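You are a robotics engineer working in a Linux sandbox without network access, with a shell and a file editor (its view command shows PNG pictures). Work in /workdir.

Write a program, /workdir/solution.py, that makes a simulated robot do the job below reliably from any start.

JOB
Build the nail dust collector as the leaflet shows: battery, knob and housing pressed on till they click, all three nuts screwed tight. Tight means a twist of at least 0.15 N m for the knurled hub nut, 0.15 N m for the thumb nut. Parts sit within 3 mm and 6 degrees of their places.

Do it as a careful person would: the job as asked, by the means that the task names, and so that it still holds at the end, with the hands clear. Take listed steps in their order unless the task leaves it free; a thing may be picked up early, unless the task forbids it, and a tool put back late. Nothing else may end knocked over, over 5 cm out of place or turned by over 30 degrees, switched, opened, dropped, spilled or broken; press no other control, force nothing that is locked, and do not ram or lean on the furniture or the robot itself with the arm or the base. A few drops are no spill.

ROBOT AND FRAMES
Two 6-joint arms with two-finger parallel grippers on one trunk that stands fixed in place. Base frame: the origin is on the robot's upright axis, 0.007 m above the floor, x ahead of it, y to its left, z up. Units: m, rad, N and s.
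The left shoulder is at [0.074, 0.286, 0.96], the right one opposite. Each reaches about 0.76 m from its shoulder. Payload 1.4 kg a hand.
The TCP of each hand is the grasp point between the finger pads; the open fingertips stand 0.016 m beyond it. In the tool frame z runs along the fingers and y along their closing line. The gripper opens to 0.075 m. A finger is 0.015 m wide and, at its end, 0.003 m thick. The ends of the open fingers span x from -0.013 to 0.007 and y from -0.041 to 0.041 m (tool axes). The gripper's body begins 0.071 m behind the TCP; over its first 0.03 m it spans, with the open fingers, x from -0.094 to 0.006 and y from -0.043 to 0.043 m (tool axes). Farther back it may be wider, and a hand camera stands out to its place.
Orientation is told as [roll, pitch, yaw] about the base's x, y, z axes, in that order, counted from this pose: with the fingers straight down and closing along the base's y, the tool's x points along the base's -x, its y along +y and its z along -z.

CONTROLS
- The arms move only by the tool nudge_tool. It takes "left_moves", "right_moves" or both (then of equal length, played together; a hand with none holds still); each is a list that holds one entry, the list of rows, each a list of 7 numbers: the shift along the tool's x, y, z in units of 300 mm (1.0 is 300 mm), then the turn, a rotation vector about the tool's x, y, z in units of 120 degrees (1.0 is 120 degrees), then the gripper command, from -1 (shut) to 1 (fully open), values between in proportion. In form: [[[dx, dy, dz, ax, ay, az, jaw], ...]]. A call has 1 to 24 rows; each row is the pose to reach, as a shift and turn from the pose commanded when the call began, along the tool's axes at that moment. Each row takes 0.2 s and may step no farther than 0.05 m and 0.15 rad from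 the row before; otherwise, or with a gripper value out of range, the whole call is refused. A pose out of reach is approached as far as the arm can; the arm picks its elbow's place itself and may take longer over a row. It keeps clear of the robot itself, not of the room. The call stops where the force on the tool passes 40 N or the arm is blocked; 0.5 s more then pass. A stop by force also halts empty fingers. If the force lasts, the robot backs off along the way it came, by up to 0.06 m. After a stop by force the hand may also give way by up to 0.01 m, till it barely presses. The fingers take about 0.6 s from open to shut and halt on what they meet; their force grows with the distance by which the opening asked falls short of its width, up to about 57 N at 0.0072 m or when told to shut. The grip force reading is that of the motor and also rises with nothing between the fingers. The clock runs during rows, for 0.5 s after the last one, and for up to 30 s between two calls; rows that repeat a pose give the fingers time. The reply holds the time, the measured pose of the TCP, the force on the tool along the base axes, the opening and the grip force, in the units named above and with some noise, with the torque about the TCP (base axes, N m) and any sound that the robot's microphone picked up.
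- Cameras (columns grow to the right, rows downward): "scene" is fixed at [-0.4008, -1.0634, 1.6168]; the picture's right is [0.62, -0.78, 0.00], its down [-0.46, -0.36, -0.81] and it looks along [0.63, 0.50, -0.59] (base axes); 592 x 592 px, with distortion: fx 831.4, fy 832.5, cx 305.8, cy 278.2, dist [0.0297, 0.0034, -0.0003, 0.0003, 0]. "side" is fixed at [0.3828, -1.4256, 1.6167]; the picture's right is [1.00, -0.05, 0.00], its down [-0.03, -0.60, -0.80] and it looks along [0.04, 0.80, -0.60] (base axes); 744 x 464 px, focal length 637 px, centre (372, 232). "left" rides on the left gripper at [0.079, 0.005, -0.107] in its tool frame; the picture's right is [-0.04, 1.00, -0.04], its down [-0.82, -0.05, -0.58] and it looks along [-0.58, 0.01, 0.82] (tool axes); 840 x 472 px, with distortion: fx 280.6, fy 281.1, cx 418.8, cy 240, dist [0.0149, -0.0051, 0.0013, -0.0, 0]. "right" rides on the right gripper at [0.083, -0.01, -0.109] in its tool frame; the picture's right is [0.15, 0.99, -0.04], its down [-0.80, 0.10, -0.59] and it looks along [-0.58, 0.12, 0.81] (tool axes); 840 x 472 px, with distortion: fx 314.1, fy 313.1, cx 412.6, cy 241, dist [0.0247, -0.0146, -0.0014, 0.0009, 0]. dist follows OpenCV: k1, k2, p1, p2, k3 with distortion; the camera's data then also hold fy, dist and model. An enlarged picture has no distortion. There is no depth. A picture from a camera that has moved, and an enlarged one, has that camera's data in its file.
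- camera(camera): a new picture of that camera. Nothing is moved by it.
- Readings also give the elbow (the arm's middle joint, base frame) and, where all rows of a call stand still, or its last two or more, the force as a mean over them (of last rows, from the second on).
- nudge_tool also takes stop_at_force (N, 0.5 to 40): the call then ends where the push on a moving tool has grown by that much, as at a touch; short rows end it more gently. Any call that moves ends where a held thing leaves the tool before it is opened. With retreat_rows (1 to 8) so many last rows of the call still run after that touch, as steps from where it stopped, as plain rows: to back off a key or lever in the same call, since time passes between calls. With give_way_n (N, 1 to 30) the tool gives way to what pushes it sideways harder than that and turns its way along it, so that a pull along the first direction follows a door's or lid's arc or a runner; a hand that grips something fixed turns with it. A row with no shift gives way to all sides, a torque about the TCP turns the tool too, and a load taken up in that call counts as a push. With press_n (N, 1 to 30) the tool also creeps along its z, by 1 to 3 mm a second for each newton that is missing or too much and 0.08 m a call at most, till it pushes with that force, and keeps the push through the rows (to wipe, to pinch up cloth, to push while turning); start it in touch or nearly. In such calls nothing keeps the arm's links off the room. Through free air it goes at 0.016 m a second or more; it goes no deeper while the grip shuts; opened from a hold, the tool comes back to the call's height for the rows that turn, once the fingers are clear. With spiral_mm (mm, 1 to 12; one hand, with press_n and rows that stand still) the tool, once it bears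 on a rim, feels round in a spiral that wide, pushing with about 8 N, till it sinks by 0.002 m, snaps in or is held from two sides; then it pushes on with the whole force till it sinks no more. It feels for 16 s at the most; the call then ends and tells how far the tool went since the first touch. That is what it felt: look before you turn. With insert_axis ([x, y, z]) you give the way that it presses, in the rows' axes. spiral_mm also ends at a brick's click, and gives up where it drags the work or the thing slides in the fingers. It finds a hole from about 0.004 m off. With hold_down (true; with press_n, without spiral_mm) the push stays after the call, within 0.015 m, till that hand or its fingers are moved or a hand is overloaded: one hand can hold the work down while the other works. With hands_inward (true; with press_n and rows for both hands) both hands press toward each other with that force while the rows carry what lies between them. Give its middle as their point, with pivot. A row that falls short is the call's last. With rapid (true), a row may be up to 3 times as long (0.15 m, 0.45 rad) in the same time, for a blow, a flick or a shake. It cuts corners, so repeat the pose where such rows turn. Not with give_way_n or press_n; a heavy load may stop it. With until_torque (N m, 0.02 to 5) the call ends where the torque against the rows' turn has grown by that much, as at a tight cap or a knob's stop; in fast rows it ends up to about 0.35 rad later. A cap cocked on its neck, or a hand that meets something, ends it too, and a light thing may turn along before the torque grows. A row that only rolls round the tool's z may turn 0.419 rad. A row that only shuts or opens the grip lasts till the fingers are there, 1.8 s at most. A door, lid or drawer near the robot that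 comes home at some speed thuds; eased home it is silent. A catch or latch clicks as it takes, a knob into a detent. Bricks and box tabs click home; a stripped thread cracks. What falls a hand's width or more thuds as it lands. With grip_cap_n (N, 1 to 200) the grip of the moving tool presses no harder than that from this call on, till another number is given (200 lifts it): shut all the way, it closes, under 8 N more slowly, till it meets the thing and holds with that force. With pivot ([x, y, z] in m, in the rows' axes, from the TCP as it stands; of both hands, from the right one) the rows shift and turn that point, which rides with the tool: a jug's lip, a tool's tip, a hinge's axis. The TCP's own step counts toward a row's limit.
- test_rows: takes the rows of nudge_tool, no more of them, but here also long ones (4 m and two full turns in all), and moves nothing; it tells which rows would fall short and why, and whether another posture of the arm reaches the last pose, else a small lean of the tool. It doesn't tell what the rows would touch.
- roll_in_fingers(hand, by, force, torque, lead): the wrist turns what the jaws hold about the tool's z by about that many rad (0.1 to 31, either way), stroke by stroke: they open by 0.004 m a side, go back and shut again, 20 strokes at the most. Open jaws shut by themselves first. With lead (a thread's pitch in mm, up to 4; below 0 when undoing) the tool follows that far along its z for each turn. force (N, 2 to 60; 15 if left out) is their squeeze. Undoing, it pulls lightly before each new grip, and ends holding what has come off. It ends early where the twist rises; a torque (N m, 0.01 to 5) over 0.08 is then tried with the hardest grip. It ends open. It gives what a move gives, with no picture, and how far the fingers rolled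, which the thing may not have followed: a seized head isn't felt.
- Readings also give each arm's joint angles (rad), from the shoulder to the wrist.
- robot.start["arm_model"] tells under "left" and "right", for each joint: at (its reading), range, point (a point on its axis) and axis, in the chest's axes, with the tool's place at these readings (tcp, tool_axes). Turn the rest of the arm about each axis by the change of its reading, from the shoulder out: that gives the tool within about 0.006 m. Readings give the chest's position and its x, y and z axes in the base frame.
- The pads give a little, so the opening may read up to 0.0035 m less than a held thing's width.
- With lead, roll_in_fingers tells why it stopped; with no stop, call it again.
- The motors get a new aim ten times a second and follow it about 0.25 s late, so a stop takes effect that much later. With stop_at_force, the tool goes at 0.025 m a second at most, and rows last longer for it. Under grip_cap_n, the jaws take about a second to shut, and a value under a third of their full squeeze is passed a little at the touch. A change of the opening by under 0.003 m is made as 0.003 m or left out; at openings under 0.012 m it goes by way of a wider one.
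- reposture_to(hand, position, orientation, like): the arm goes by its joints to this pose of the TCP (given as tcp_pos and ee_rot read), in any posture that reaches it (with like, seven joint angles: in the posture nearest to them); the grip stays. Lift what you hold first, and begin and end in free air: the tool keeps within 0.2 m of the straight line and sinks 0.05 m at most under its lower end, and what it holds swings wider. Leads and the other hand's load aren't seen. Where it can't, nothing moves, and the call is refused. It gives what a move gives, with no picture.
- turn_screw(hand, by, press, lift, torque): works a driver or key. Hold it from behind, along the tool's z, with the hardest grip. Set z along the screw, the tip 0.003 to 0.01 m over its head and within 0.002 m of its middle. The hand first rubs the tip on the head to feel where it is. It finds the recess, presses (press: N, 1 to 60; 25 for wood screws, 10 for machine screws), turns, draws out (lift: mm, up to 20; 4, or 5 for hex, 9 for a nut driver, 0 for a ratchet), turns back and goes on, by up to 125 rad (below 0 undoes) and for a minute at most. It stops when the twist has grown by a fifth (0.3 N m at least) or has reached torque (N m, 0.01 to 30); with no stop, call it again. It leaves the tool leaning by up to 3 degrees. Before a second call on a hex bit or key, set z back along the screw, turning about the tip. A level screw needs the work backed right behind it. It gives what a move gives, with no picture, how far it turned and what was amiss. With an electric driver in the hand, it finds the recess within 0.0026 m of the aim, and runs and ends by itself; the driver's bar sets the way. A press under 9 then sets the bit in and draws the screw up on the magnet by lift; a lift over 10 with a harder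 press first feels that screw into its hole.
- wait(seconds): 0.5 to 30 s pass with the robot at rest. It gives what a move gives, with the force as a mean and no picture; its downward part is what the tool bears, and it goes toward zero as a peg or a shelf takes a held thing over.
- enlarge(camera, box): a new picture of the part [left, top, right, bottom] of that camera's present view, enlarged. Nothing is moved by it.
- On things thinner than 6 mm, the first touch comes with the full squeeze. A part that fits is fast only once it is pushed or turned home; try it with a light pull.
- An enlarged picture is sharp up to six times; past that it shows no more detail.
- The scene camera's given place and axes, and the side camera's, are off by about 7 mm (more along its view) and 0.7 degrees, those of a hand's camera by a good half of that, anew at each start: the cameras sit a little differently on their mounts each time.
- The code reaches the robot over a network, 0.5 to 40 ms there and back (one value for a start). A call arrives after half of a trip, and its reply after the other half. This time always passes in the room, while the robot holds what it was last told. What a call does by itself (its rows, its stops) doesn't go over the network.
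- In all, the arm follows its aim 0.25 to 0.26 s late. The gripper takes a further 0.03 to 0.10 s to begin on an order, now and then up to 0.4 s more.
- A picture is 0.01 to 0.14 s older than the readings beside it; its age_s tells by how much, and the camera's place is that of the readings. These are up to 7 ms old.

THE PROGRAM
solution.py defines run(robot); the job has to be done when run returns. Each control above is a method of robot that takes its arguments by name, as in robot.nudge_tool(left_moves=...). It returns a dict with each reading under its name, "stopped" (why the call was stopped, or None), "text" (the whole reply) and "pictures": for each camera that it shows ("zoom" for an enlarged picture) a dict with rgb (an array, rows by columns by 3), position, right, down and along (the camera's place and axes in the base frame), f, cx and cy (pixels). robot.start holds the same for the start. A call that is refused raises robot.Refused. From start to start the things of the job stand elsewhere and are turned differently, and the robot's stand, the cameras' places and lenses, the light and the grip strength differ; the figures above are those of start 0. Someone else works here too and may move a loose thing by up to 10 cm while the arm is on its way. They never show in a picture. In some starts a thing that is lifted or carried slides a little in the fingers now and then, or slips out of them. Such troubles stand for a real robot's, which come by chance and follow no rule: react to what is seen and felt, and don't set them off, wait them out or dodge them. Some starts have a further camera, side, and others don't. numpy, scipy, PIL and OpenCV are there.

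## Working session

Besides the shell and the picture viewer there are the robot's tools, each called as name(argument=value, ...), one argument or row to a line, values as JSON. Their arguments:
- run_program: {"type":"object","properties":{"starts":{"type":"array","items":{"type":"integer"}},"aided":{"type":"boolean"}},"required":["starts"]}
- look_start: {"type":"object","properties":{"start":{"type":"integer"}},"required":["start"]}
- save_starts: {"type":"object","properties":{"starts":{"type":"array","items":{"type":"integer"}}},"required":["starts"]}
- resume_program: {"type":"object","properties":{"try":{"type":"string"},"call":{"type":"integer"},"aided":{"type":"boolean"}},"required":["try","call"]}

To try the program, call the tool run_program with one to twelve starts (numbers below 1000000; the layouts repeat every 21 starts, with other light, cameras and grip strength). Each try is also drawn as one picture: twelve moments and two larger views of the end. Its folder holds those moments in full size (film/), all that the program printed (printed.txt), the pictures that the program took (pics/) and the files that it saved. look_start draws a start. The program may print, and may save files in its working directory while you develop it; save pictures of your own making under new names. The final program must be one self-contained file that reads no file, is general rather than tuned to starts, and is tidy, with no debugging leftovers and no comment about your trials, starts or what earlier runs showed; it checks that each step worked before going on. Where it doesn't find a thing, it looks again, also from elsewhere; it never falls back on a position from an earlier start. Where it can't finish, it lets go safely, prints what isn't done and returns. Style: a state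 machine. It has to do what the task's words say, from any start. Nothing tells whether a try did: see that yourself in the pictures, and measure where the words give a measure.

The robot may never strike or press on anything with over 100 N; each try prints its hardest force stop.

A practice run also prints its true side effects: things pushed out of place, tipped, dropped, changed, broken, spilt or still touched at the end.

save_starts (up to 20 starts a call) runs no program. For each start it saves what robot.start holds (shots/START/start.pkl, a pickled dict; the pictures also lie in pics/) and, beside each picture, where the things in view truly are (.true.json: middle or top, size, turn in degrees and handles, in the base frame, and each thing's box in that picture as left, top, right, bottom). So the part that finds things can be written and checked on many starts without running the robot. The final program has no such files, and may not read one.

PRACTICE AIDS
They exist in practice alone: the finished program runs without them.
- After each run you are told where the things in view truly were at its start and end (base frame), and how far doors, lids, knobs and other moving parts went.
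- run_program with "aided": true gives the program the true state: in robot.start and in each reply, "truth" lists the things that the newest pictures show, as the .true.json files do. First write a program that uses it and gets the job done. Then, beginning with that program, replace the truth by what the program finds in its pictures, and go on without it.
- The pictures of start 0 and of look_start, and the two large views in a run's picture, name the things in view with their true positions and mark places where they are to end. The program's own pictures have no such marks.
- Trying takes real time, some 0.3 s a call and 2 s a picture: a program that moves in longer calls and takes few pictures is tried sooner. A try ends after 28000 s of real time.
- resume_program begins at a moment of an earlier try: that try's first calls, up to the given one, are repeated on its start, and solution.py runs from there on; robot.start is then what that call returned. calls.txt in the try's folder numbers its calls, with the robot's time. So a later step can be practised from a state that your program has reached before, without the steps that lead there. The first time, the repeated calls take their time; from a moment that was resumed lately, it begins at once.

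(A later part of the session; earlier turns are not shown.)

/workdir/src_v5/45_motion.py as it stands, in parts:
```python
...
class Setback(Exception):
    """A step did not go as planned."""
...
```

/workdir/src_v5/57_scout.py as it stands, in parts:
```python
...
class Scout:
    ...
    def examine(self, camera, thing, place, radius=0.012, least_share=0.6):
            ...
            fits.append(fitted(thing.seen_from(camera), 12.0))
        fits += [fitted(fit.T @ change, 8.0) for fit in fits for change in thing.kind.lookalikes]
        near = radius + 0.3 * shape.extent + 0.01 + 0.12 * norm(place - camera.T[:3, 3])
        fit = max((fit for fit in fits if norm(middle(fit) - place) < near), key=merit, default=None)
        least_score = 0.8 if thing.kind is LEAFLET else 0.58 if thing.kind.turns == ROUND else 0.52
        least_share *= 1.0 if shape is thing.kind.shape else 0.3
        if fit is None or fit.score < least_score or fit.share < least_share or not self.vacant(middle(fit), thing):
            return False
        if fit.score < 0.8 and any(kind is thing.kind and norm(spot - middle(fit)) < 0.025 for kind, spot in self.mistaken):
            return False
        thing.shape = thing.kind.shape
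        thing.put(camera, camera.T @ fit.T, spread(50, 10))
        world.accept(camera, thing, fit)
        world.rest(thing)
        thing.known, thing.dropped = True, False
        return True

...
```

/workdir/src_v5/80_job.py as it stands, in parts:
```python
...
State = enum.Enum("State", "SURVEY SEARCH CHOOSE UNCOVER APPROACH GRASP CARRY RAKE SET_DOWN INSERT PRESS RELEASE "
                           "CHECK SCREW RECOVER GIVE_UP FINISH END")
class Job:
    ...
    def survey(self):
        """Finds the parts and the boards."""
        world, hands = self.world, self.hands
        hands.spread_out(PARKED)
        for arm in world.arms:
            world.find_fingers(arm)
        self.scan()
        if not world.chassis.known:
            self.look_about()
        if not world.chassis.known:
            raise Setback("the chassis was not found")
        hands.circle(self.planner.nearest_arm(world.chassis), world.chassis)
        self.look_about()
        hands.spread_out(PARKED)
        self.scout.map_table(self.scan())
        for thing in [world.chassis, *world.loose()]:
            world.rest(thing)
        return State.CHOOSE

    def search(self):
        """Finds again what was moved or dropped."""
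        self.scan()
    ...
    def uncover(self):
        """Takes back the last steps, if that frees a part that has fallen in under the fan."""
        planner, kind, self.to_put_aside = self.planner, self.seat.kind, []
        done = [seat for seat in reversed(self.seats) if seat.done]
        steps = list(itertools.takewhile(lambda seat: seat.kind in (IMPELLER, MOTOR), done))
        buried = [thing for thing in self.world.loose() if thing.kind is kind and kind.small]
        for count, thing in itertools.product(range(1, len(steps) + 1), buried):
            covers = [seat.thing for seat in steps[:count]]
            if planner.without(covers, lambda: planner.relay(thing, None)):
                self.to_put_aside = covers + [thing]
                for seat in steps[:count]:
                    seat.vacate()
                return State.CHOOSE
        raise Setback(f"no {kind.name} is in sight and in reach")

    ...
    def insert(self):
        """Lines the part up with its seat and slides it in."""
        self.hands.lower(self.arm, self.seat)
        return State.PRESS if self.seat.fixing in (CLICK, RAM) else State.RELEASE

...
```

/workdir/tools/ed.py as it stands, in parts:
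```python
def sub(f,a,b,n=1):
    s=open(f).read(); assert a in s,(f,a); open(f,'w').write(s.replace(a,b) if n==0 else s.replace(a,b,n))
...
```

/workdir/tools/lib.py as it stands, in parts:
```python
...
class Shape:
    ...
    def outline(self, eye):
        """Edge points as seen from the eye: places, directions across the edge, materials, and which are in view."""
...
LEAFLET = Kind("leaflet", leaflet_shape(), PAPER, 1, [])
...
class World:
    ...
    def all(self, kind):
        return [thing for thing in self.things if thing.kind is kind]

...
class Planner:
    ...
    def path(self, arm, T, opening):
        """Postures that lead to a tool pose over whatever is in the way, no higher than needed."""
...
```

```bash
cd /workdir && grep -E "leaflet" runs/037_start315/my.txt | cut -c1-200; grep -n -i -B2 -A12 "leaflet" src/25_parts.py | head -60; grep -n -i "leaflet" src/*.py; cat tools/show.py; echo; grep -h "exam.*leaflet" runs/03[0-5]*/my.txt runs/02[5-9]*/my.txt | grep ok | awk '{print $5,$8,$10,$11,$12,$13,$14}' | sort -k2 -n | head -100
```

```text
[14 p12 4s]     exam left leaflet NO 0.69 sh 0.54 [ 725.7 -265.9  885.7] 
[15 p13 4s]     exam side leaflet NO 0.71 sh 1.00 [ 809.4 -333.5  860. ] 
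[16 p14 4s]     exam side leaflet ok 0.85 sh 0.66 [ 279.2 -818.3  825.9] tilt 5
[131 p58 130s]    THING leaflet True [ 302.9 -867.6  864. ]  tilt 5
118-
119-
120:def leaflet_shape():
121-    s = Shape(6, creases=False)
122-    s.box(span(210), (0, 297), (-2, 0), PAPER, place=pose((0, -70, 2), rot_x(62 * DEG)))
123-    return s.done()
src/25_parts.py:120:def leaflet_shape():
src/50_kit.py:51:LEAFLET = Kind("leaflet", leaflet_shape(), PAPER, 1, [])
src/50_kit.py:52:KIT = [IMPELLER, GRILLE, FILTER, MOTOR, CHASSIS, LEAFLET, HOUSING, BATTERY, KNOB, HUB_NUT, DAMPER, THUMB_NUT]
src/50_kit.py:63:        self.known, self.dropped, self.seat, self.score, self.scaled = False, False, None, 1.0, kind is not LEAFLET
src/50_kit.py:157:def leaflet_steps(chassis, motor, impeller, housing, grille):
src/55_world.py:22:        return [thing for thing in self.things if thing.known and not thing.seat and thing.kind not in (CHASSIS, LEAFLET)]
src/57_scout.py:88:        least_score = 0.8 if thing.kind is LEAFLET else 0.58 if thing.kind.turns == ROUND else 0.52
src/57_scout.py:130:            if not kind.small and kind is not LEAFLET and not missing and not world.boards:
src/80_job.py:17:        self.seats = leaflet_steps(*(world.all(kind)[0] for kind in (CHASSIS, MOTOR, IMPELLER, HOUSING, GRILLE)))
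src/80_job.py:44:        return [thing for thing in self.world.things if not thing.known and thing.kind is not LEAFLET]
"""show.py run cols width pic... ; pic numbers are the p-numbers of my.txt; suffix r = raw"""
import sys; sys.path.insert(0,'/workdir/tools')
from lib import *; import rlog,pickle,os; from mont import mont
def pics(d):
    L=rlog.load(d); return [None]+[p for _,_,r in L[1:] for p in r['pictures'].values()]
def fits(d):
    F=[];f=open(f'/workdir/runs/{d}/fits.pkl','rb')
    while 1:
        try:F.append(pickle.load(f))
        except Exception:return F
def view(p,gain=1.):
    p=dict(p); p['rgb']=cv2.imread(p['file'])[...,::-1]; return View(p)
KIND={k.name:k for k in KIT}
def overlay(im,v,shape,sc,T,col,others=()):
    for u in Outline(v,shape,sc,T,others,500 if shape.extent>.03 else 70).uv: cv2.circle(im,tuple((u*16).astype(int).tolist()),14,col,-1,cv2.LINE_AA,4)
if __name__=='__main__':
    if os.path.exists('/tmp/m.png'): os.remove('/tmp/m.png')
    d=sys.argv[1]; P=pics(d); F=fits(d); ims=[]
    for a in sys.argv[4:]:
        if '_' in a: d=a; P=pics(d); F=fits(d); continue
        n=int(a.rstrip('r')); v=view(P[n]); im=cv2.imread(P[n]['file'])
        for k,name,sc,T,score,ok,*_ in F:
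            if k==n and a[-1]!='r': overlay(im,v,KIND[name].shape,sc,T,(0,255,255) if ok else (0,0,255))
        cv2.putText(im,a,(5,25),0,.8,(0,0,255),2); ims.append(im)
    mont(ims,int(sys.argv[2]),'/tmp/m.png',int(sys.argv[3]))

side 0.82 0.73 [ 736.9 -182.6 893.
scene 0.84 0.72 [ 823.8 -106.9 901.
scene 0.86 0.72 [ 772.4 -349.5 840.1]
scene 0.86 0.88 [ 808.2 -182. 873.8]
scene 0.86 0.98 [ 838.6 -211.6 845.7]
side 0.86 1.00 [812.4 -65.3 905. ]
left 0.87 0.61 [ 619.2 -302.8 881.1]
side 0.87 1.00 [ 764.9 -258. 871.8]
side 0.87 1.00 [ 764.9 -258.1 872.4]
left 0.88 0.63 [ 676. -323.1 891.4]
left 0.88 0.64 [ 681.6 -326. 891.6]
left 0.88 0.67 [ 633.4 -276.9 897.6]
scene 0.88 0.99 [ 813.2 -133.9 892.
left 0.89 0.66 [ 622.2 -302.3 886.7]
scene 0.89 1.00 [ 796.5 -349.4 867.4]
scene 0.90 0.65 [ 813.3 -105.2 868.3]
scene 0.90 1.00 [ 700.6 -163.7 865.8]
scene 0.91 0.93 [733.2 34.7 869.7] tilt
right 0.93 0.65 [716.3 6.9 875.9] tilt
scene 0.93 1.00 [ 758.5 -368.5 901.7]
side 0.93 1.00 [807.6 -66. 898.6] tilt
scene 0.94 1.00 [ 783.1 -148.7 867.6]
scene 0.94 1.00 [ 796.5 -304.2 851.8]
scene 0.95 0.96 [ 755.1 -370.9 896.
side 0.95 0.67 [ 809.6 -183.9 887.7]
side 0.95 1.00 [781.8 -93.8 893.2] tilt
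right 0.96 0.74 [683. -13.4 889.2] tilt
scene 0.96 0.75 [ 784.2 -223.5 880.8]
scene 0.96 0.83 [ 703.6 -330.8 896.3]
scene 0.96 0.91 [ 826.5 -100.1 908.4]
scene 0.96 0.99 [ 814. -177.8 872.1]
scene 0.96 1.00 [ 746.5 -274.4 902.2]
scene 0.96 1.00 [ 838.4 -205.9 919.8]
scene 0.96 1.00 [774.8 -89.4 907.7] tilt
scene 0.96 1.00 [835.2 -64.6 892. ]
side 0.96 0.94 [ 823.7 -212.9 856.1]
side 0.96 0.95 [ 762.4 -328.4 863.9]
right 0.97 0.64 [664.1 -13. 883. ]
scene 0.97 0.67 [ 715.6 -313.1 909.3]
scene 0.97 0.90 [ 680.1 -225.3 895.7]
scene 0.97 0.94 [ 706.8 -321.8 904.5]
scene 0.97 0.94 [781.3 -66.7 897. ]
scene 0.97 1.00 [ 770.5 -178.9 881.2]
scene 0.97 1.00 [ 794.4 -169.7 902.2]
scene 0.97 1.00 [ 835.1 -193.4 925.
side 0.97 0.75 [ 700.5 -145.5 880.8]
side 0.97 1.00 [ 759.9 -215.7 927.4]
scene 0.98 0.95 [ 805.1 -193.8 898.8]
scene 0.98 0.95 [ 819.4 -104.4 904.
scene 0.98 0.96 [ 817.8 -361.3 849.3]
scene 0.98 1.00 [ 763.1 -108. 860.8]
scene 0.98 1.00 [784.7 -61.2 897.1] tilt
side 0.98 0.99 [ 783.9 -341.9 839.8]
side 0.98 1.00 [ 753.3 -207.3 910.9]
```

```bash
cd /workdir && cat src/30_vision.py src/50_kit.py
```

```text
# ---------------------------------------------------------------- pictures and edge fitting

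def ramp(x, low, high):
    return np.clip((x - low) / (high - low), 0, 1)


def likeness(rgb, material):
    """How well colours suit a material (0 to 1), and a value that falls where the material ends."""
    r, g, b = np.moveaxis(np.log(rgb + 12), -1, 0)
    light = (r + g + b) / 3
    tint = np.maximum(np.abs(r - g), np.abs(b - g) * 0.8)
    if material == BLUE:
        value = b - (r + g) / 2
        return ramp(value, 0.3, 0.55) * ramp(b - g, 0.15, 0.3), value
    if material == PINK:
        return ramp(r - g, 0.1, 0.22) * ramp(b - g + 0.25 * (r - g), -0.05, 0.05), r - g + 0.5 * (b - g)
    if material == GREEN:
        return ramp(g - r, 0.14, 0.3) * ramp(g - b, -0.14, -0.03), g - r + 0.3 * (g - b)
    if material == BRASS:
        return ramp(r - b, 0.3, 0.6), r - b
    if material == BLACK:
        return ramp(-light, -4.75, -4.25) * ramp(-tint, -0.4, -0.25), -light
    if material == SLATE:
        return ramp(-tint, -0.35, -0.2) * ramp(b - r, -0.35, -0.15), b - r - light
    if material == GREY:
        return ramp(-tint, -0.3, -0.17) * ramp(light, 3.9, 4.4) * ramp(b - r, -0.35, -0.2), None
    if material == WHITE:
        return ramp(-tint, -0.3, -0.17) * ramp(light, 4.0, 4.6), light
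    if material == PAPER:
        return ramp(-tint, -0.22, -0.12) * ramp(light, 4.5, 4.9), None
    return np.ones_like(light), (-light if material == HOLE else None)


def contrast(inside, outside):
    step = inside - outside
    grey = step.mean(-1, keepdims=True)
    return np.sqrt(grey[..., 0] ** 2 + np.sum((step - grey) ** 2, -1))


def edge_response(inside, outside, material, step):
    """How much two colours look like the inside and the outside of an edge of that material (0 to 1)."""
    strength = (step / (3.0 + 0.02 * (inside + outside).mean(-1))) ** 2
    suits, value = likeness(inside, material)
    response = strength / (strength + 2) * (0.25 + 0.75 * suits)
    if value is not None:
        response *= 0.15 + 0.85 * ramp(value - likeness(outside, material)[1], -0.02, 0.04)
    return response


class View:
    """An undistorted picture."""

    def __init__(self, picture):
        self.rgb = picture["rgb"].astype(np.float32)
        self.f = picture["f"]
        self.centre = np.array([picture["cx"], picture["cy"]]) - 0.5
        self.size = np.array(self.rgb.shape[1::-1])
        self.blurred = {}

    def project(self, points):
        return points[..., :2] / np.maximum(points[..., 2:], 1e-3) * self.f + self.centre

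    def ray(self, uv):
        return np.append((np.asarray(uv) - self.centre) / self.f, 1.0)

    def contains(self, uv, border=3):
        return np.all((uv > border) & (uv < self.size - 1 - border), -1)

    def colours(self, uv, blur):
        blur = round(blur, 1)
        if blur not in self.blurred:
            self.blurred[blur] = cv2.GaussianBlur(self.rgb, (0, 0), blur)
        return cv2.remap(self.blurred[blur], uv.astype(np.float32), None, cv2.INTER_LINEAR,
                         borderMode=cv2.BORDER_REPLICATE)


class Outline:
    """The edge points of a shape that a view shows. T and the others' poses are in the camera's frame."""

    def __init__(self, view, shape, scale, T, others=(), most=400, clip=True):
        eye = inv(T)[:3, 3] / scale
        points, across, material, shown = shape.outline(eye)
        self.share = 1 / max(shown.sum(), 1)
        seen = apply(T, points * scale)
        shown &= seen[:, 2] > 0.03
        if clip:
            shown &= view.contains(view.project(seen))
        index = np.flatnonzero(shown)[:3 * most]
        self.share *= shown.sum() / max(len(index), 1)
        points, across, material = points[index], across[index], material[index]
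        reach = np.linalg.norm(points - eye, axis=1)
        hidden, behind = np.zeros(len(index), bool), None
        for side in (-0.3 * MM, 0.5 * MM):
            probe = points + across * side
            hits, materials = [shape.hits(eye, probe)], [shape.materials]
            solid = np.flatnonzero(shape.owner[index] >= 0)
            hits[0][shape.owner[index][solid], solid] = np.inf
            probe = apply(T, probe * scale)
            for other, other_scale, other_T in others:
                middle = apply(other_T, other.middle * other_scale)
                if len(index) and np.linalg.norm(np.cross(unit(probe), middle), axis=1).min() < other.extent * other_scale:
                    back = inv(other_T)
                    hits.append(other.hits(back[:3, 3] / other_scale, apply(back, probe) / other_scale))
                    materials.append(other.materials)
            hits = np.vstack(hits)
            nearest = (hits.min(0) - 1) * reach
            hidden |= nearest < np.where(shape.owner[index] < 0, -3 * MM, -1.2 * MM)
            behind = np.where(np.isfinite(nearest), np.concatenate(materials)[hits.argmin(0)], -1)
        material = np.where(behind == material, CREASE, material)
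        self.share *= np.sum(~hidden)
        keep = np.flatnonzero(~hidden & (shape.creases | (material != CREASE)))[:most]
        self.index, self.points, self.material = index[keep], points[keep] * scale, material[keep]
        self.weight = np.where(self.material == CREASE, 0.4, np.where(self.material == STEEL, 0.6, 1.0))
        self.uv = view.project(apply(T, self.points))
        along = view.project(apply(T, self.points + shape.tangent[self.index] * 1e-4)) - self.uv
        out = view.project(apply(T, self.points + across[keep] * 1e-4)) - self.uv
        normal = unit(along[:, ::-1] * (1, -1))
        self.normal = normal * np.sign(np.sum(normal * out, 1) + 1e-12)[:, None]


def edge_candidates(view, outline, step, count, depth):
    """Along each point's normal, the four best edges: their distances in pixels and their responses."""
    n = outline.normal
    uv = outline.uv[:, None] + n[:, None] * (np.arange(-count - depth, count + depth + 1) * step)[None, :, None]
    sideways = (n[:, ::-1] * (1, -1))[:, None] * step * 1.7
    colours = sum(view.colours(uv + sideways * k, 0.8 * step) for k in (-1, 0, 1)) / 3
    slope = contrast(colours[:, :-2], colours[:, 2:])[:, depth - 2:depth + 2 * count + 1]
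    before, here, after = slope[:, :-2], slope[:, 1:-1], slope[:, 2:]
    response = np.zeros_like(here)
    for material in np.unique(outline.material):
        rows = outline.material == material
        response[rows] = edge_response(colours[rows, :-2 * depth], colours[rows, 2 * depth:], material, 1.5 * here[rows])
    response *= (here >= before) & (here > after)
    place = np.arange(-count, count + 1) + np.clip((after - before) / (4 * here - 2 * (before + after) + 1e-6), -1, 1)
    best = np.argsort(-response, 1)[:, :4]
    return np.take_along_axis(place, best, 1) * step, np.take_along_axis(response, best, 1)


def edge_jacobian(view, outline, T):
    """How the points move along their normals as T is nudged."""
    arm = outline.points @ T[:3, :3].T
    p = arm + T[:3, 3]
    n = outline.normal
    g = np.column_stack([n, -np.sum(n * p[:, :2], 1) / p[:, 2]]) * (view.f / p[:, 2:])
    return np.hstack([g, np.cross(arm, g)]), np.sum((view.project(p) - outline.uv) * n, 1)


class Fit:
    """A shape's pose in the camera's frame, drawn to the picture's edges from a start within reach pixels."""

    def __init__(self, view, shape, scale, start, expected, covariance, others=(), reach=12.0):
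        self.T, self.score, self.share, self.count = start, 0.0, 0.0, 0
        firmness = np.linalg.inv(covariance)
        reaches = [reach / 2.5 ** k for k in range(4) if reach / 2.5 ** k > 5.5] + [5.0, 4.0]
        for reach in reaches:
            outline = Outline(view, shape, scale, self.T, others, 500 if reach < 4.5 else 250)
            if len(outline.uv) < 20:
                return
            step = max(1.0, round(reach / 10))
            depth = min(4, max(2, round(1.2 * MM * view.f / norm(self.T[:3, 3]) / step)))
            places, responses = edge_candidates(view, outline, step, int(reach / step) + 1, depth)
            for sigma in np.geomspace(reach / 2.5, reach / 5, 5):
                J, moved = edge_jacobian(view, outline, self.T)
                misses = places - moved[:, None]
                odds = responses ** 2 * np.exp(-0.5 * (misses / sigma) ** 2)
                total = odds.sum(1)
                miss = np.sum(odds * misses, 1) / (total + 1e-9)
                weight = outline.weight * total / (total + 0.1) / sigma ** 2 * min(1.0, 80 / len(miss))
                self.information, pull = J.T @ (J * weight[:, None]), J.T @ (weight * miss)
                change = np.linalg.solve(self.information + firmness, pull + firmness @ gap(expected, self.T))
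                self.T, self.pull = nudged(self.T, change), pull - self.information @ change
        slack = max(1.2, 0.25 * MM * view.f / norm(self.T[:3, 3]))
        self.matched = np.max(responses * np.exp(-0.5 * (misses / slack) ** 2), 1)
        self.score = float(np.average(self.matched, weights=outline.weight))
        self.outline, self.share, self.count = outline, outline.share, len(miss)


def search(view, shape, scale, poses, radius, others=(), best=3, cells=70):
    """Slides the outline of each pose over the picture by up to radius (m). Gives the best (score, pose, reach)."""
    outlines = [(T, Outline(view, shape, scale, T, others, 110, clip=False)) for T in poses]
    outlines = [(T, o) for T, o in outlines if len(o.uv) > 15]
    if not outlines:
        return []
    middle = apply(poses[0], shape.middle * scale)
    per_metre = view.f / max(middle[2], 0.05)
    step = max(1.0, min(2 * shape.extent / 24, max(2 * shape.extent / cells, 0.8 * MM)) * per_metre)
    span = int(radius * per_metre / step) + 1
    every = np.vstack([o.uv for _, o in outlines]).clip(-0.5 * view.size, 1.5 * view.size)
    origin = every.min(0) - (span + 1) * step
    width, height = ((every.max(0) - origin) / step).astype(int) + span + 3
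    grid = origin + np.stack(np.meshgrid(np.arange(width), np.arange(height)), -1) * step
    inside = view.contains(grid, 0)
    maps = {}

    def response_map(material, direction):
        if (material, direction) not in maps:
            n = rot_z(direction * math.pi / 8)[:2, 0] * step
            t = n[::-1] * (1, -1)
            a, b, c, d = (view.colours(grid + k, 0.6 * step) for k in (-1.2 * n, 1.2 * n, t, -t))
            across, along = contrast(a, b), contrast(c, d)
            response = edge_response(a, b, material, across) * across ** 2 / (across ** 2 + 5 * along ** 2 + 20)
            maps[material, direction] = np.where(inside, response, np.float32(0.2))
        return maps[material, direction]

    found = []
    for T, outline in outlines:
        cell = np.rint((outline.uv.clip(-0.5 * view.size, 1.5 * view.size) - origin) / step).astype(int) - span
        directions = np.rint(np.arctan2(outline.normal[:, 1], outline.normal[:, 0]) * 8 / math.pi).astype(int) % 16
        total = np.zeros((2 * span + 1, 2 * span + 1), np.float32)
        for (u, v), direction, material, weight in zip(cell.tolist(), directions.tolist(), outline.material.tolist(),
                                                       (outline.weight / outline.weight.sum()).tolist()):
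            total += weight * response_map(material, direction)[v:v + 2 * span + 1, u:u + 2 * span + 1]
        peaks = np.argwhere(total == cv2.dilate(total, np.ones((5, 5), np.uint8)))
        centre = apply(T, shape.middle * scale)
        for v, u in peaks[np.argsort(-total[peaks[:, 0], peaks[:, 1]])[:best]]:
            to = view.ray(view.project(centre) + (np.array([u, v]) - span) * step) * centre[2]
            found.append((float(total[v, u]), shifted(T, to - centre), 3.0 * step + 3))
    distinct = []
    for item in sorted(found, key=lambda item: -item[0]):
        gaps = (gap(item[1], other[1]) for other in distinct)
        if len(distinct) < best and all(norm(d[:3]) * per_metre > 3 * step or norm(d[3:]) > 15 * DEG for d in gaps):
            distinct.append(item)
    return distinct


# ---------------------------------------------------------------- the parts, how they are held and where they go

ROUND = 24
CLICK, RAM, THREAD = "pressed on till it clicks", "used crosswise to press the housing home", "screwed tight"


class Kind:
    """turns: how often it looks the same in a full turn. grips: (point in mm, width in mm, yaws in degrees).
    repeats: shifts along its x (mm) after which it looks much the same."""

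    def __init__(self, name, shape, colour, turns, grips, count=1, flips=False, repeats=()):
        self.name, self.shape, self.colour, self.turns, self.count = name, shape, colour, turns, count
        self.grips = [(np.array(point) * MM, width * MM, yaw * DEG) for point, width, yaws in grips for yaw in yaws]
        self.flip = pose(2 * shape.middle, rot_x(math.pi)) if flips else None
        self.small = shape.extent < 0.04
        self.least_score = 0.5 if self.small else 0.4
        self.lookalikes = [pose((x * MM, 0, 0)) for x in repeats]
        if turns == 2 and not self.small:
            self.lookalikes.append(pose(R=rot_z(90 * DEG)))

    def attitudes(self, dropped):
        """The ways in which it may lie about. A large part that was dropped may lean on something."""
        step = (30 if self.turns == ROUND else 10 if self.small or dropped else 6) * DEG
        if not self.grips:
            return [rot_z(yaw * DEG) for yaw in range(-120, -59, 3)]
        ways = [(np.eye(3), self.turns)]
        if self.turns == ROUND:
            ways += [(rot_y(90 * DEG), 1 if self.flip is None else 2), (rot_y(35 * DEG), 1)]
        elif self.small:
            ways += [(rot_y(90 * DEG) @ rot_z(k * math.pi / 8), 1) for k in range(8)]
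        elif dropped:
            ways += [(rot_exp(rot_z(k * math.pi / 3 / ring)[0] * 14 * DEG * ring), self.turns)
                     for ring in (1, 2) for k in range(6 * ring)]
        return [rot_z(yaw) @ R for R, turns in ways for yaw in np.arange(0, 2 * math.pi / turns - 1e-6, step)]


CHASSIS = Kind("chassis", chassis_shape(), GREY, 1, [((68, y, 22), 54, (90, 270)) for y in (-40, 0, 40)])
KNOB = Kind("knob", knob_shape(), PINK, ROUND, [((0, 0, 9.5), 22, [0])])
BATTERY = Kind("battery", battery_shape(), GREEN, 2, [((0, 0, 29), 46, [0]), ((0, 0, 29), 34, [90])])
DAMPER = Kind("damper", ring_shape(6.97, 10.75, BLUE), BLUE, ROUND, [((0, 0, 8.5), 14, [0])], 4, True)
MOTOR = Kind("motor", motor_shape(), BLACK, 4, [((0, 0, 12.5), 34, range(0, 90, 15))])
IMPELLER = Kind("impeller", impeller_shape(), GREEN, 6, [((0, 0, 17.5), 32, range(0, 60, 15))])
HUB_NUT = Kind("hub nut", ring_shape(10.9, 12.15, BRASS), BRASS, ROUND, [((0, 0, 9.5), 22, [0])], 1, True)
HOUSING = Kind("housing", housing_shape(), GREY, 2, [((58, y, 50), 8, (90, 270)) for y in (0, -25, 25)]
               + [((x, 58, 50), 8, (0, 180)) for x in (-30, 30)])
FILTER = Kind("filter", filter_shape(), BLACK, 2, [((35, 0, 18), 3, (90, 270)), ((35, 0, 18), 32, (0, 180))])
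GRILLE = Kind("grille", grille_shape(), PINK, 2, [((0, 0, 12.5), 12, [90]), ((0, 0, 12.5), 60, [0])], repeats=span(14))
THUMB_NUT = Kind("thumb nut", ring_shape(11.45, 13.1, BLACK), BLACK, ROUND, [((0, 0, 9.5), 23, [0])], 2, True)
LEAFLET = Kind("leaflet", leaflet_shape(), PAPER, 1, [])
KIT = [IMPELLER, GRILLE, FILTER, MOTOR, CHASSIS, LEAFLET, HOUSING, BATTERY, KNOB, HUB_NUT, DAMPER, THUMB_NUT]


def turned(T, count):
    return np.array([T @ pose(R=rot_z(2 * math.pi * k / count)) for k in range(count)])


class Thing(Frame):
    def __init__(self, belief, kind):
        super().__init__(belief, None, np.eye(4), np.zeros(6))
        self.kind, self.name, self.shape = kind, kind.name, kind.shape
        self.known, self.dropped, self.seat, self.score, self.scaled = False, False, None, 1.0, kind is not LEAFLET

    @property
    def scale(self):
        return self.belief.scale if self.scaled else 1.0

    @property
    def middle(self):
        return apply(self.T, self.shape.middle * self.scale)

    @property
    def toppled(self):
        return self.kind.small and lean(self.T) > 45 * DEG

    @property
    def upper_side(self):
        """Which side is up while it is toppled, as a turn about its own axis."""
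        yaw = heading(self.T[2])
        return rot_z(yaw if self.kind.turns == ROUND else yaw - wrap(yaw, math.pi / 2))

    def corners(self, T=None):
        return apply(self.T if T is None else T, self.shape.corners * self.scale)

    def body(self, T=None):
        return self.shape, self.scale, self.T if T is None else T


class Board(Frame):
    THICKNESS = 8 * MM
    known = True

    def __init__(self, belief, side):
        super().__init__(belief, None, np.eye(4), np.zeros(6))
        self.half, self.shape = side / 2, Shape(15)
        self.shape.box(span(self.half / MM), span(self.half / MM), (0, self.THICKNESS / MM), SLATE)
        self.shape.done()

    def lay(self, table, landmark, local):
        """Puts it on the table, as well known as the landmark beside it."""
        self.put(landmark, table.T @ local, spread((2, 2, 30), (10, 10, 1)))
        self.attach(table)
        self.pin(local, spread((1e4, 1e4, 0.1), (0.02, 0.02, 1e3)))

    def body(self):
        return self.shape, 1.0, self.T


class Seat:
    """Where a part goes on its host (mm), how far it slides in (mm), and how it is made fast."""

    def __init__(self, kind, landmarks, place, depth, fixing=None, turns=None, yaw=0.0):
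        self.kind, self.landmarks, self.host, self.fixing = kind, landmarks, landmarks[0], fixing
        self.place, self.depth, self.turns, self.yaw = np.array(place) * MM, depth * MM, turns or kind.turns, yaw
        self.thing, self.done, self.retried = None, False, False

    def pose(self, above=0.0):
        return self.host.T @ pose(self.place * self.host.scale + UP * above, rot_z(self.yaw))

    @property
    def mouth(self):
        return self.depth * self.host.scale

    def nearest(self, T, above=0.0):
        """The pose over this seat that is the least turned from T."""
        own = self.pose(above)
        yaw = heading((inv(own) @ T)[:3, 0])
        return own @ pose(R=rot_z(yaw if self.turns == ROUND else yaw - wrap(yaw, 2 * math.pi / self.turns)))

    def misfit(self, thing):
        """How far a thing is beside and above this seat, and how far it is turned from it."""
        d = inv(self.nearest(thing.T)) @ thing.T
        return norm(d[:2, 3]), d[2, 3], norm(rot_log(d[:3, :3]))

    @property
    def proud(self):
        """How high a thing may seem to rest here. A nut rests on its thread."""
        return self.mouth - 1.5 * MM if self.fixing == THREAD else 4 * MM

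    def holds(self, thing):
        beside, above, turn = self.misfit(thing)
        return beside < 4 * MM and turn < 8 * DEG and above + 0.5 * turn * thing.shape.extent < self.proud

    def take(self, thing, home):
        """Enters that a thing is in this seat, and whether it is all the way down."""
        thing.attach(self.host)
        thing.loosen(spread((0, 0, 3 * home), 0))
        thing.pin(inv(self.host.T) @ self.nearest(thing.T), spread((0.3, 0.3, 0.4 if home else 1e3), 0.4))
        thing.seat, self.thing = self, thing

    def vacate(self):
        self.thing.seat = None
        self.thing, self.done = None, False


def leaflet_steps(chassis, motor, impeller, housing, grille):
    """The housing clicks only under a push on its middle, so the grille serves as a bar across its rim."""
    posts = [(FAN_X + x, y, PLATE_TOP) for x in span(POST) for y in span(POST)]
    return [Seat(KNOB, [chassis], (*KNOB_SHAFT, 34), 10, CLICK),
            Seat(BATTERY, [chassis], (*BAY, BAY_FLOOR), POD_TOP - BAY_FLOOR, CLICK),
            *[Seat(DAMPER, [chassis], post, 22) for post in posts],
            Seat(MOTOR, [chassis], (FAN_X, 0, 23), 11),
            Seat(IMPELLER, [motor, chassis], (0, 0, 18), 29, turns=ROUND),
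            Seat(HUB_NUT, [motor, impeller, chassis], (0, 0, 36), 11, THREAD),
            Seat(HOUSING, [chassis], (FAN_X, 0, 13.3), 9),
            Seat(GRILLE, [housing, chassis], (0, 0, 72.8), 17, RAM, yaw=90 * DEG),
            Seat(FILTER, [housing, chassis], (0, 0, 62.7), 10),
            Seat(GRILLE, [housing, chassis], (0, 0, 72.8), 17),
            *[Seat(THUMB_NUT, [housing, grille, chassis], (0, y, 76.8), 11.9, THREAD) for y in span(STUD_Y)]]
```

```bash
cd /workdir && export OMP_NUM_THREADS=1 && python tools/show.py 037_start315 3 600 12 13 14 5r 6r 3r; grep -h "exam.*leaflet" runs/0*/my.txt | grep " ok " | sed 's/.*exam//' | tr -d '[]' | awk '{print $7,$8,$9,$1,$4,$6}' | sort -n | head -8; cat src/45_motion.py | head -80
```

```text
279.2 -818.3 825.9 side 0.85 0.66
591.9 -160.3 932.5 scene 0.81 0.77
619.2 -302.8 881.1 left 0.87 0.61
620.7 -294. 889.9 left 0.87 0.68
622.2 -302.3 886.7 left 0.89 0.66
628.4 -280.5 896.5 left 0.87 0.64
631.3 -266.1 895.8 left 0.87 0.64
633.4 -276.9 897.6 left 0.88 0.67


# ---------------------------------------------------------------- moving an arm

class Setback(Exception):
    """A step did not go as planned."""


class Arm(Posed):
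    """An arm's readings and commands. T is where its tool is believed to be in truth."""
    OFFSET = np.array([20, 20, 20, 25, 25, 50]) * 1e-3
    SLACK = np.array([2.5, 1.2, 1.5, 4, 4, 6]) * 1e-3
    SAG = np.array([3, 4, 12]) * 1e-3
    SLACK_TRAVEL = np.array([0.01, 0.1, 0.1, 0.05, 0.02, 0.02])

    def __init__(self, robot, belief, side):
        self.robot, self.belief, self.side = robot, belief, side
        self.sign = 1 if side == "right" else -1
        chest, model = np.array(robot.start["chest position"]), robot.start["arm_model"][side]
        self.base = chest + (0.06, -0.3 * self.sign, 0.0)
        self.faults = np.zeros(15)
        self.states = belief.enlist(self, np.concatenate([self.OFFSET, self.SLACK, self.SAG]))
        self.q, self.force, self.opening, self.load, self.clicked = None, np.zeros(3), FULL_OPENING, None, False
        self.read(robot.start)
        U, _, V = np.linalg.svd(np.array(model["tool_axes"]).T)
        self.note(pose(chest + model["tcp"], U @ V))
        self.aim = self.reading
        self.camera = Camera(belief, side, robot.start["pictures"][side], self)

    def read(self, reply):
        roll, pitch, yaw = reply[self.side + "_ee_rot"]
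        self.note(pose(reply[self.side + "_tcp_pos"], rot_z(yaw) @ rot_y(pitch) @ rot_x(roll) @ rot_y(math.pi)))
        self.width, self.squeeze = reply[self.side + "_gripper_width"], reply[self.side + "_grip_force"]
        self.grips = self.width > 0.4 * MM and self.squeeze > 0.6
        heard = str(reply.get("heard"))
        self.clicked = (self.clicked or "snap" in heard or "click" in heard) and "pop" not in heard
        self.twist = reply[self.side + "_ft_torque"][2]
        before, self.force = self.force, np.array(reply[self.side + "_contact_force"])
        self.doubt(max(0.0, norm(self.force - before) - 3) / 4)

    def doubt(self, times):
        """The joints may have given way by so many times their slack."""
        slack = self.states[6:12]
        self.belief.P[slack, slack] += (times * self.SLACK) ** 2

    def note(self, reading):
        """Takes a new reading of the tool's pose. What was known of the joints' slack fades as they move."""
        q = inverse(self.base, reading)
        if self.q is not None:
            moved = np.abs(q - self.q)
            kept = np.exp(-(moved + 0.1 * moved.max()) / self.SLACK_TRAVEL)
            slack, P = self.states[6:12], self.belief.P
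            self.faults[6:12] *= kept
            P[slack] *= kept[:, None]
            P[:, slack] *= kept
            P[slack, slack] += (1 - kept ** 2) * self.SLACK ** 2
        self.reading, self.q = reading, q
        self.effect = self.fault_effect(q)
        self.correct(0.0)

    def fault_effect(self, q):
        """How offsets, slack and sag under the arm's own weight add to the joint angles."""
        _, points, axes = forward(self.base, q)
        middles = [(points[1] + points[2]) / 2, (points[2] + points[3]) / 2, points[4] + 0.04 * axes[5]]
        weights = [-14.4 * UP, -9.6 * UP, -14.4 * UP]
        effect = np.hstack([np.eye(6), np.eye(6), np.zeros((6, 3))])
        for i in range(3):
            effect[i + 1, 12 + i] = np.cross(middles[i:] - points[i + 1], weights[i:]).sum(0) @ axes[1]
        return effect

    def correct(self, change):
        self.faults += change
        self.true_q = self.q + self.effect @ self.faults
        self.T = forward(self.base, self.true_q)[0]

    def jacobian(self):
        T, points, axes = forward(self.base, self.true_q)
        J = np.zeros((6, Belief.SIZE))
        J[:, self.states] = np.vstack([np.cross(axes, T[:3, 3] - points).T, axes.T]) @ self.effect
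        return J
```

View /tmp/m.png

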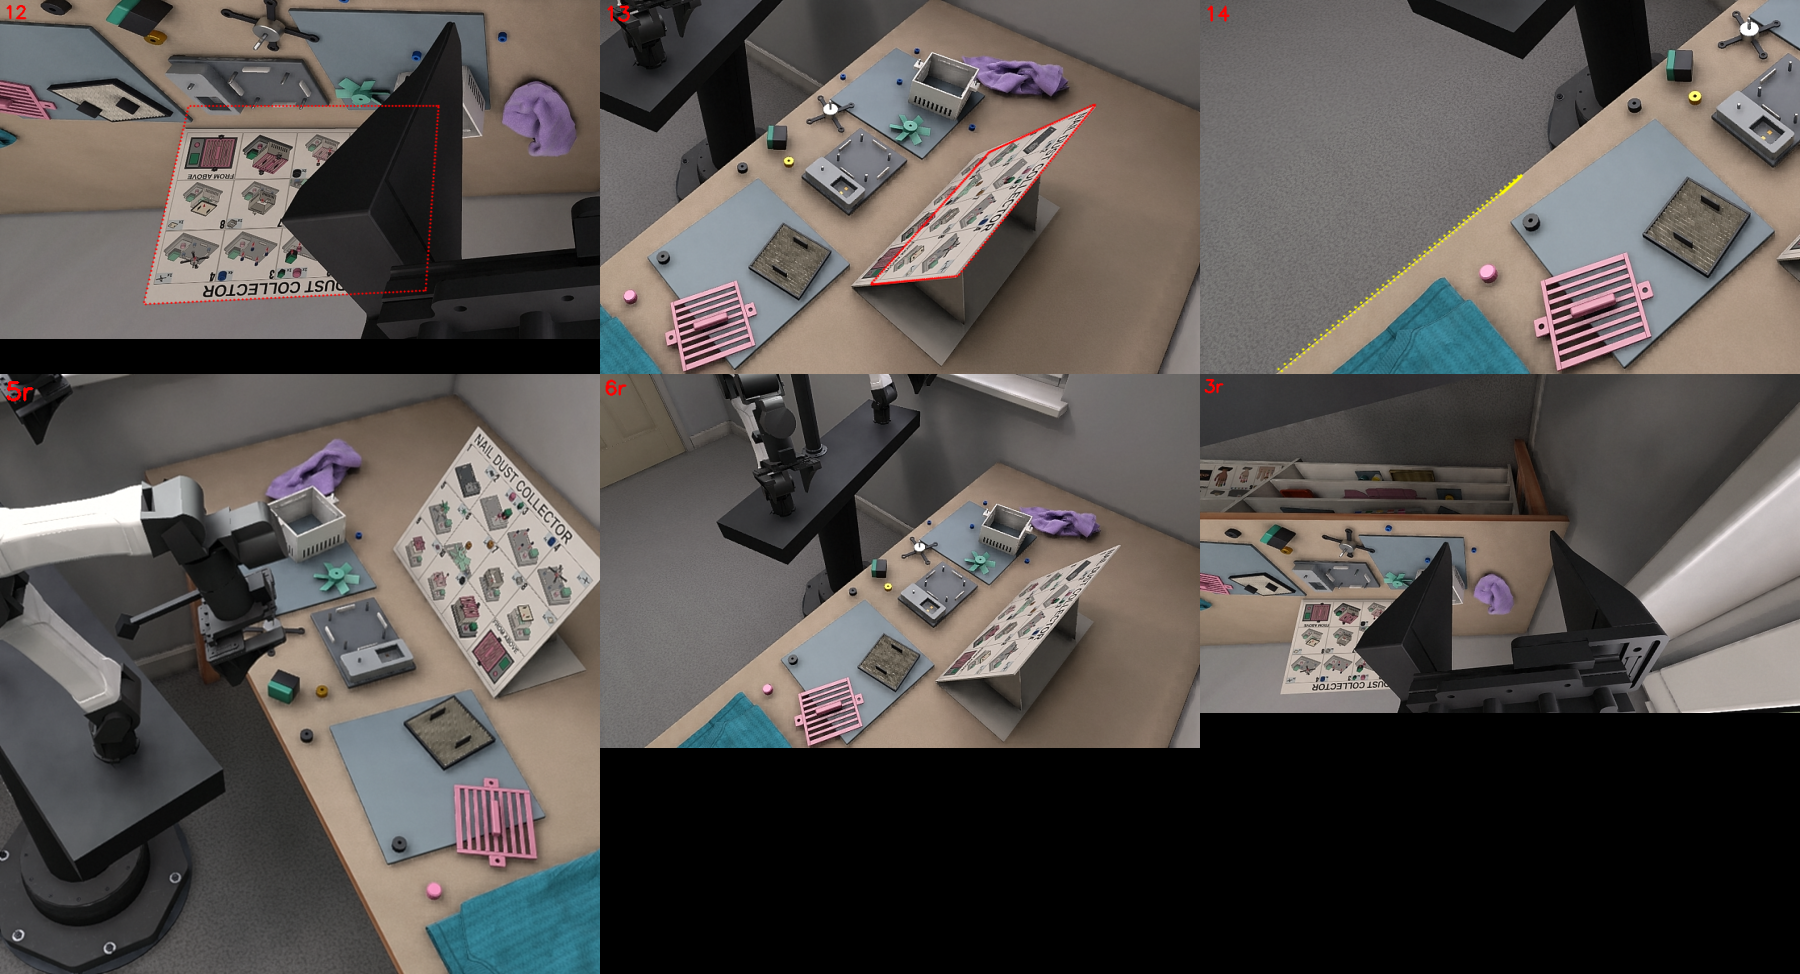

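```bash
cd /workdir && export OMP_NUM_THREADS=1 && python - <<'EOF'
import sys; sys.path.insert(0,'tools')
from ed import *
sub('src/57_scout.py','''        if fit.score < 0.8 and any(kind is thing.kind''','''        length, breadth = np.linalg.svd(fit.outline.uv - fit.outline.uv.mean(0), compute_uv=False)
        if breadth < 0.1 * length:  # A sheet seen edge on would match any straight edge.
            return False
        if fit.score < 0.8 and any(kind is thing.kind''')
sub('src/80_job.py','''        """Takes back the last steps, if that frees a part that has fallen in under the fan."""''','''        """Takes back the last steps, if that frees a part that has fallen in under the fan. Else the part is sought anew."""''')
sub('src/80_job.py','''                return State.CHOOSE
        raise Setback(f"no {kind.name} is in sight''','''                return State.CHOOSE
        for thing in self.world.all(kind) + self.world.all(LEAFLET) * (self.setbacks[self.seat] > 2):
            thing.known = bool(thing.seat) or thing is self.arm.load
        raise Setback(f"no {kind.name} is in sight''')
EOF
diff -r src src_v5; for d in runs/03[0-5]* runs/02[5-9]*; do [ -f $d/my.txt ] && ! grep -q "leaflet ok" $d/my.txt && grep -q "STATE survey" $d/my.txt && echo $d $(grep -c "exam.*leaflet" $d/my.txt); done; awk '{ if (length($0)>124) print FILENAME": "FNR": "length($0)}' src/*.py; sed -n 80,160p src/45_motion.py
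```

```text
diff -r src/57_scout.py src_v5/57_scout.py
92,94d91
<         length, breadth = np.linalg.svd(fit.outline.uv - fit.outline.uv.mean(0), compute_uv=False)
<         if breadth < 0.1 * length:  # A sheet seen edge on would match any straight edge.
<             return False
diff -r src/80_job.py src_v5/80_job.py
105c105
<         """Takes back the last steps, if that frees a part that has fallen in under the fan. Else the part is sought anew."""
---
>         """Takes back the last steps, if that frees a part that has fallen in under the fan."""
117,118d116
<         for thing in self.world.all(kind) + self.world.all(LEAFLET) * (self.setbacks[self.seat] > 2):
<             thing.known = bool(thing.seat) or thing is self.arm.load
src/25_parts.py: 90: 125
src/60_plan.py: 326: 125
src/80_job.py: 105: 125
src/80_job.py: 302: 125
        return J

    def within_reach(self, T):
        q = inverse(self.base, T)
        bent = q + max(0.0, JOINT_LOW[2] - q[2]) * np.array([0, -0.49, 1, -0.51, 0, 0])
        return T if leeway(q) > 0 else forward(self.base, np.clip(bent, JOINT_LOW, JOINT_HIGH))[0]

    def aims_for(self, postures):
        """The commands that lead the arm, which is now in free air, through these true joint angles."""
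        lag = inverse(self.base, self.aim) - self.q
        return [forward(self.base, q + lag - self.fault_effect(q) @ self.faults)[0] for q in postures]

    def play(self, aims, opening=None, pace=0.045, **options):
        """Commands these poses one after the other, by pace (m) a row. Tells why it was stopped, if it was."""
        self.opening = self.opening if opening is None else min(opening, FULL_OPENING)
        aims = dense([self.aim] + [self.within_reach(aim) for aim in aims], pace)
        for first in range(0, len(aims), 18):
            steps = [inv(self.aim) @ aim for aim in aims[first:first + 18]]
            rows = [[*(S[:3, 3] / 0.3), *(rot_log(S[:3, :3]) / (120 * DEG)), 2 * self.opening / FULL_OPENING - 1]
                    for S in steps]
            reply = self.robot.nudge_tool(**{self.side + "_moves": [np.array(rows).tolist()]}, **options)
            self.read(reply)
            self.aim = self.reading if reply["stopped"] else aims[first + len(steps) - 1]
            if reply["stopped"]:
                return reply["stopped"]
        return None

    def move(self, aims, opening=None, pace=0.045):
        """The robot may take a light grip for a lost one. While the fingers still feel the thing, the move goes on."""
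        for _ in range(4):
            stopped = self.play(aims, opening, pace)
            if not (stopped and "left the tool" in stopped and self.opening and self.grips):
                break
            aims = aims[np.argmin([norm(gap(aim, self.reading)[:3]) for aim in aims]):]
        if stopped:
            raise Setback(f"the {self.side} arm was stopped: {stopped}")

    def rise(self, dz, pace=0.015):
        self.move([raised(self.aim, dz)], pace=pace)

    def relax(self, dz=0.0):
        """Ends whatever push the tool gives, and rises by so much."""
        self.move([raised(self.reading, dz)] * 2, pace=0.006)

    def go(self, T, gain=1.0, pace=0.01):
        """Moves the tool straight towards a true pose, and lets it come to rest."""
        self.move([nudged(self.aim, gap(T, self.T) * gain)] * 3, pace=pace)

    def jaws(self, opening):
        if self.play([self.aim] * (3 if opening else 1), opening):
            self.play([self.aim] * 2, opening)

    def pinch(self, opening):
        """Closes the fingers lightly on a soft thing, at about this opening. If they overshoot, they start afresh."""
        for attempt in range(8):
            if attempt:
                self.jaws(opening + (6 + attempt) * MM)
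            for _ in range(5):
                before = self.width
                if not self.play([self.aim] * 10, opening) and abs(self.width - before) < 0.15 * MM:
                    break
            if -0.3 * MM < self.width - opening < 0.9 * MM:
                if self.squeeze > 1.7:
                    return
                opening -= 0.15 * MM


def dense(poses, pace=0.045):
    """The poses after the first, with as many between them as the rows' limits need."""
    rows = []
    for A, B in zip(poses, poses[1:]):
        d = gap(B, A)
        count = int(max(norm(d[:3]) / pace, norm(d[3:]) / 0.145)) + 1
        rows += [nudged(A, d * (k + 1) / count) for k in range(count)]
    return rows
```

```bash
cd /workdir && export OMP_NUM_THREADS=1 && python - <<'EOF'
import sys; sys.path.insert(0,'tools')
from ed import *
sub('src/80_job.py','''        """Takes back the last steps, if that frees a part that has fallen in under the fan. Else the part is sought anew."""''','''        """Takes back the last steps, if that frees a part that has fallen in under the fan.

        Else the part may have been seen wrongly and is sought anew. If the trouble lasts, so is the leaflet."""''')
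sub('src/80_job.py','''        for thing in self.world.all(kind) + self.world.all(LEAFLET) * (self.setbacks[self.seat] > 2):
            thing.known = bool(thing.seat) or thing is self.arm.load
''','''        for thing in self.world.things:
            if thing.kind is kind or thing.kind is LEAFLET and self.setbacks[self.seat] > 2:
                thing.known = bool(thing.seat) or thing is self.arm.load
''')
EOF
./b exp/dev.py; df -h /workdir | tail -1; du -sh runs
```

```text
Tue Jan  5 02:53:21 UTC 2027
/dev/vda        252G   26G   57G  31% /
23G	runs
```

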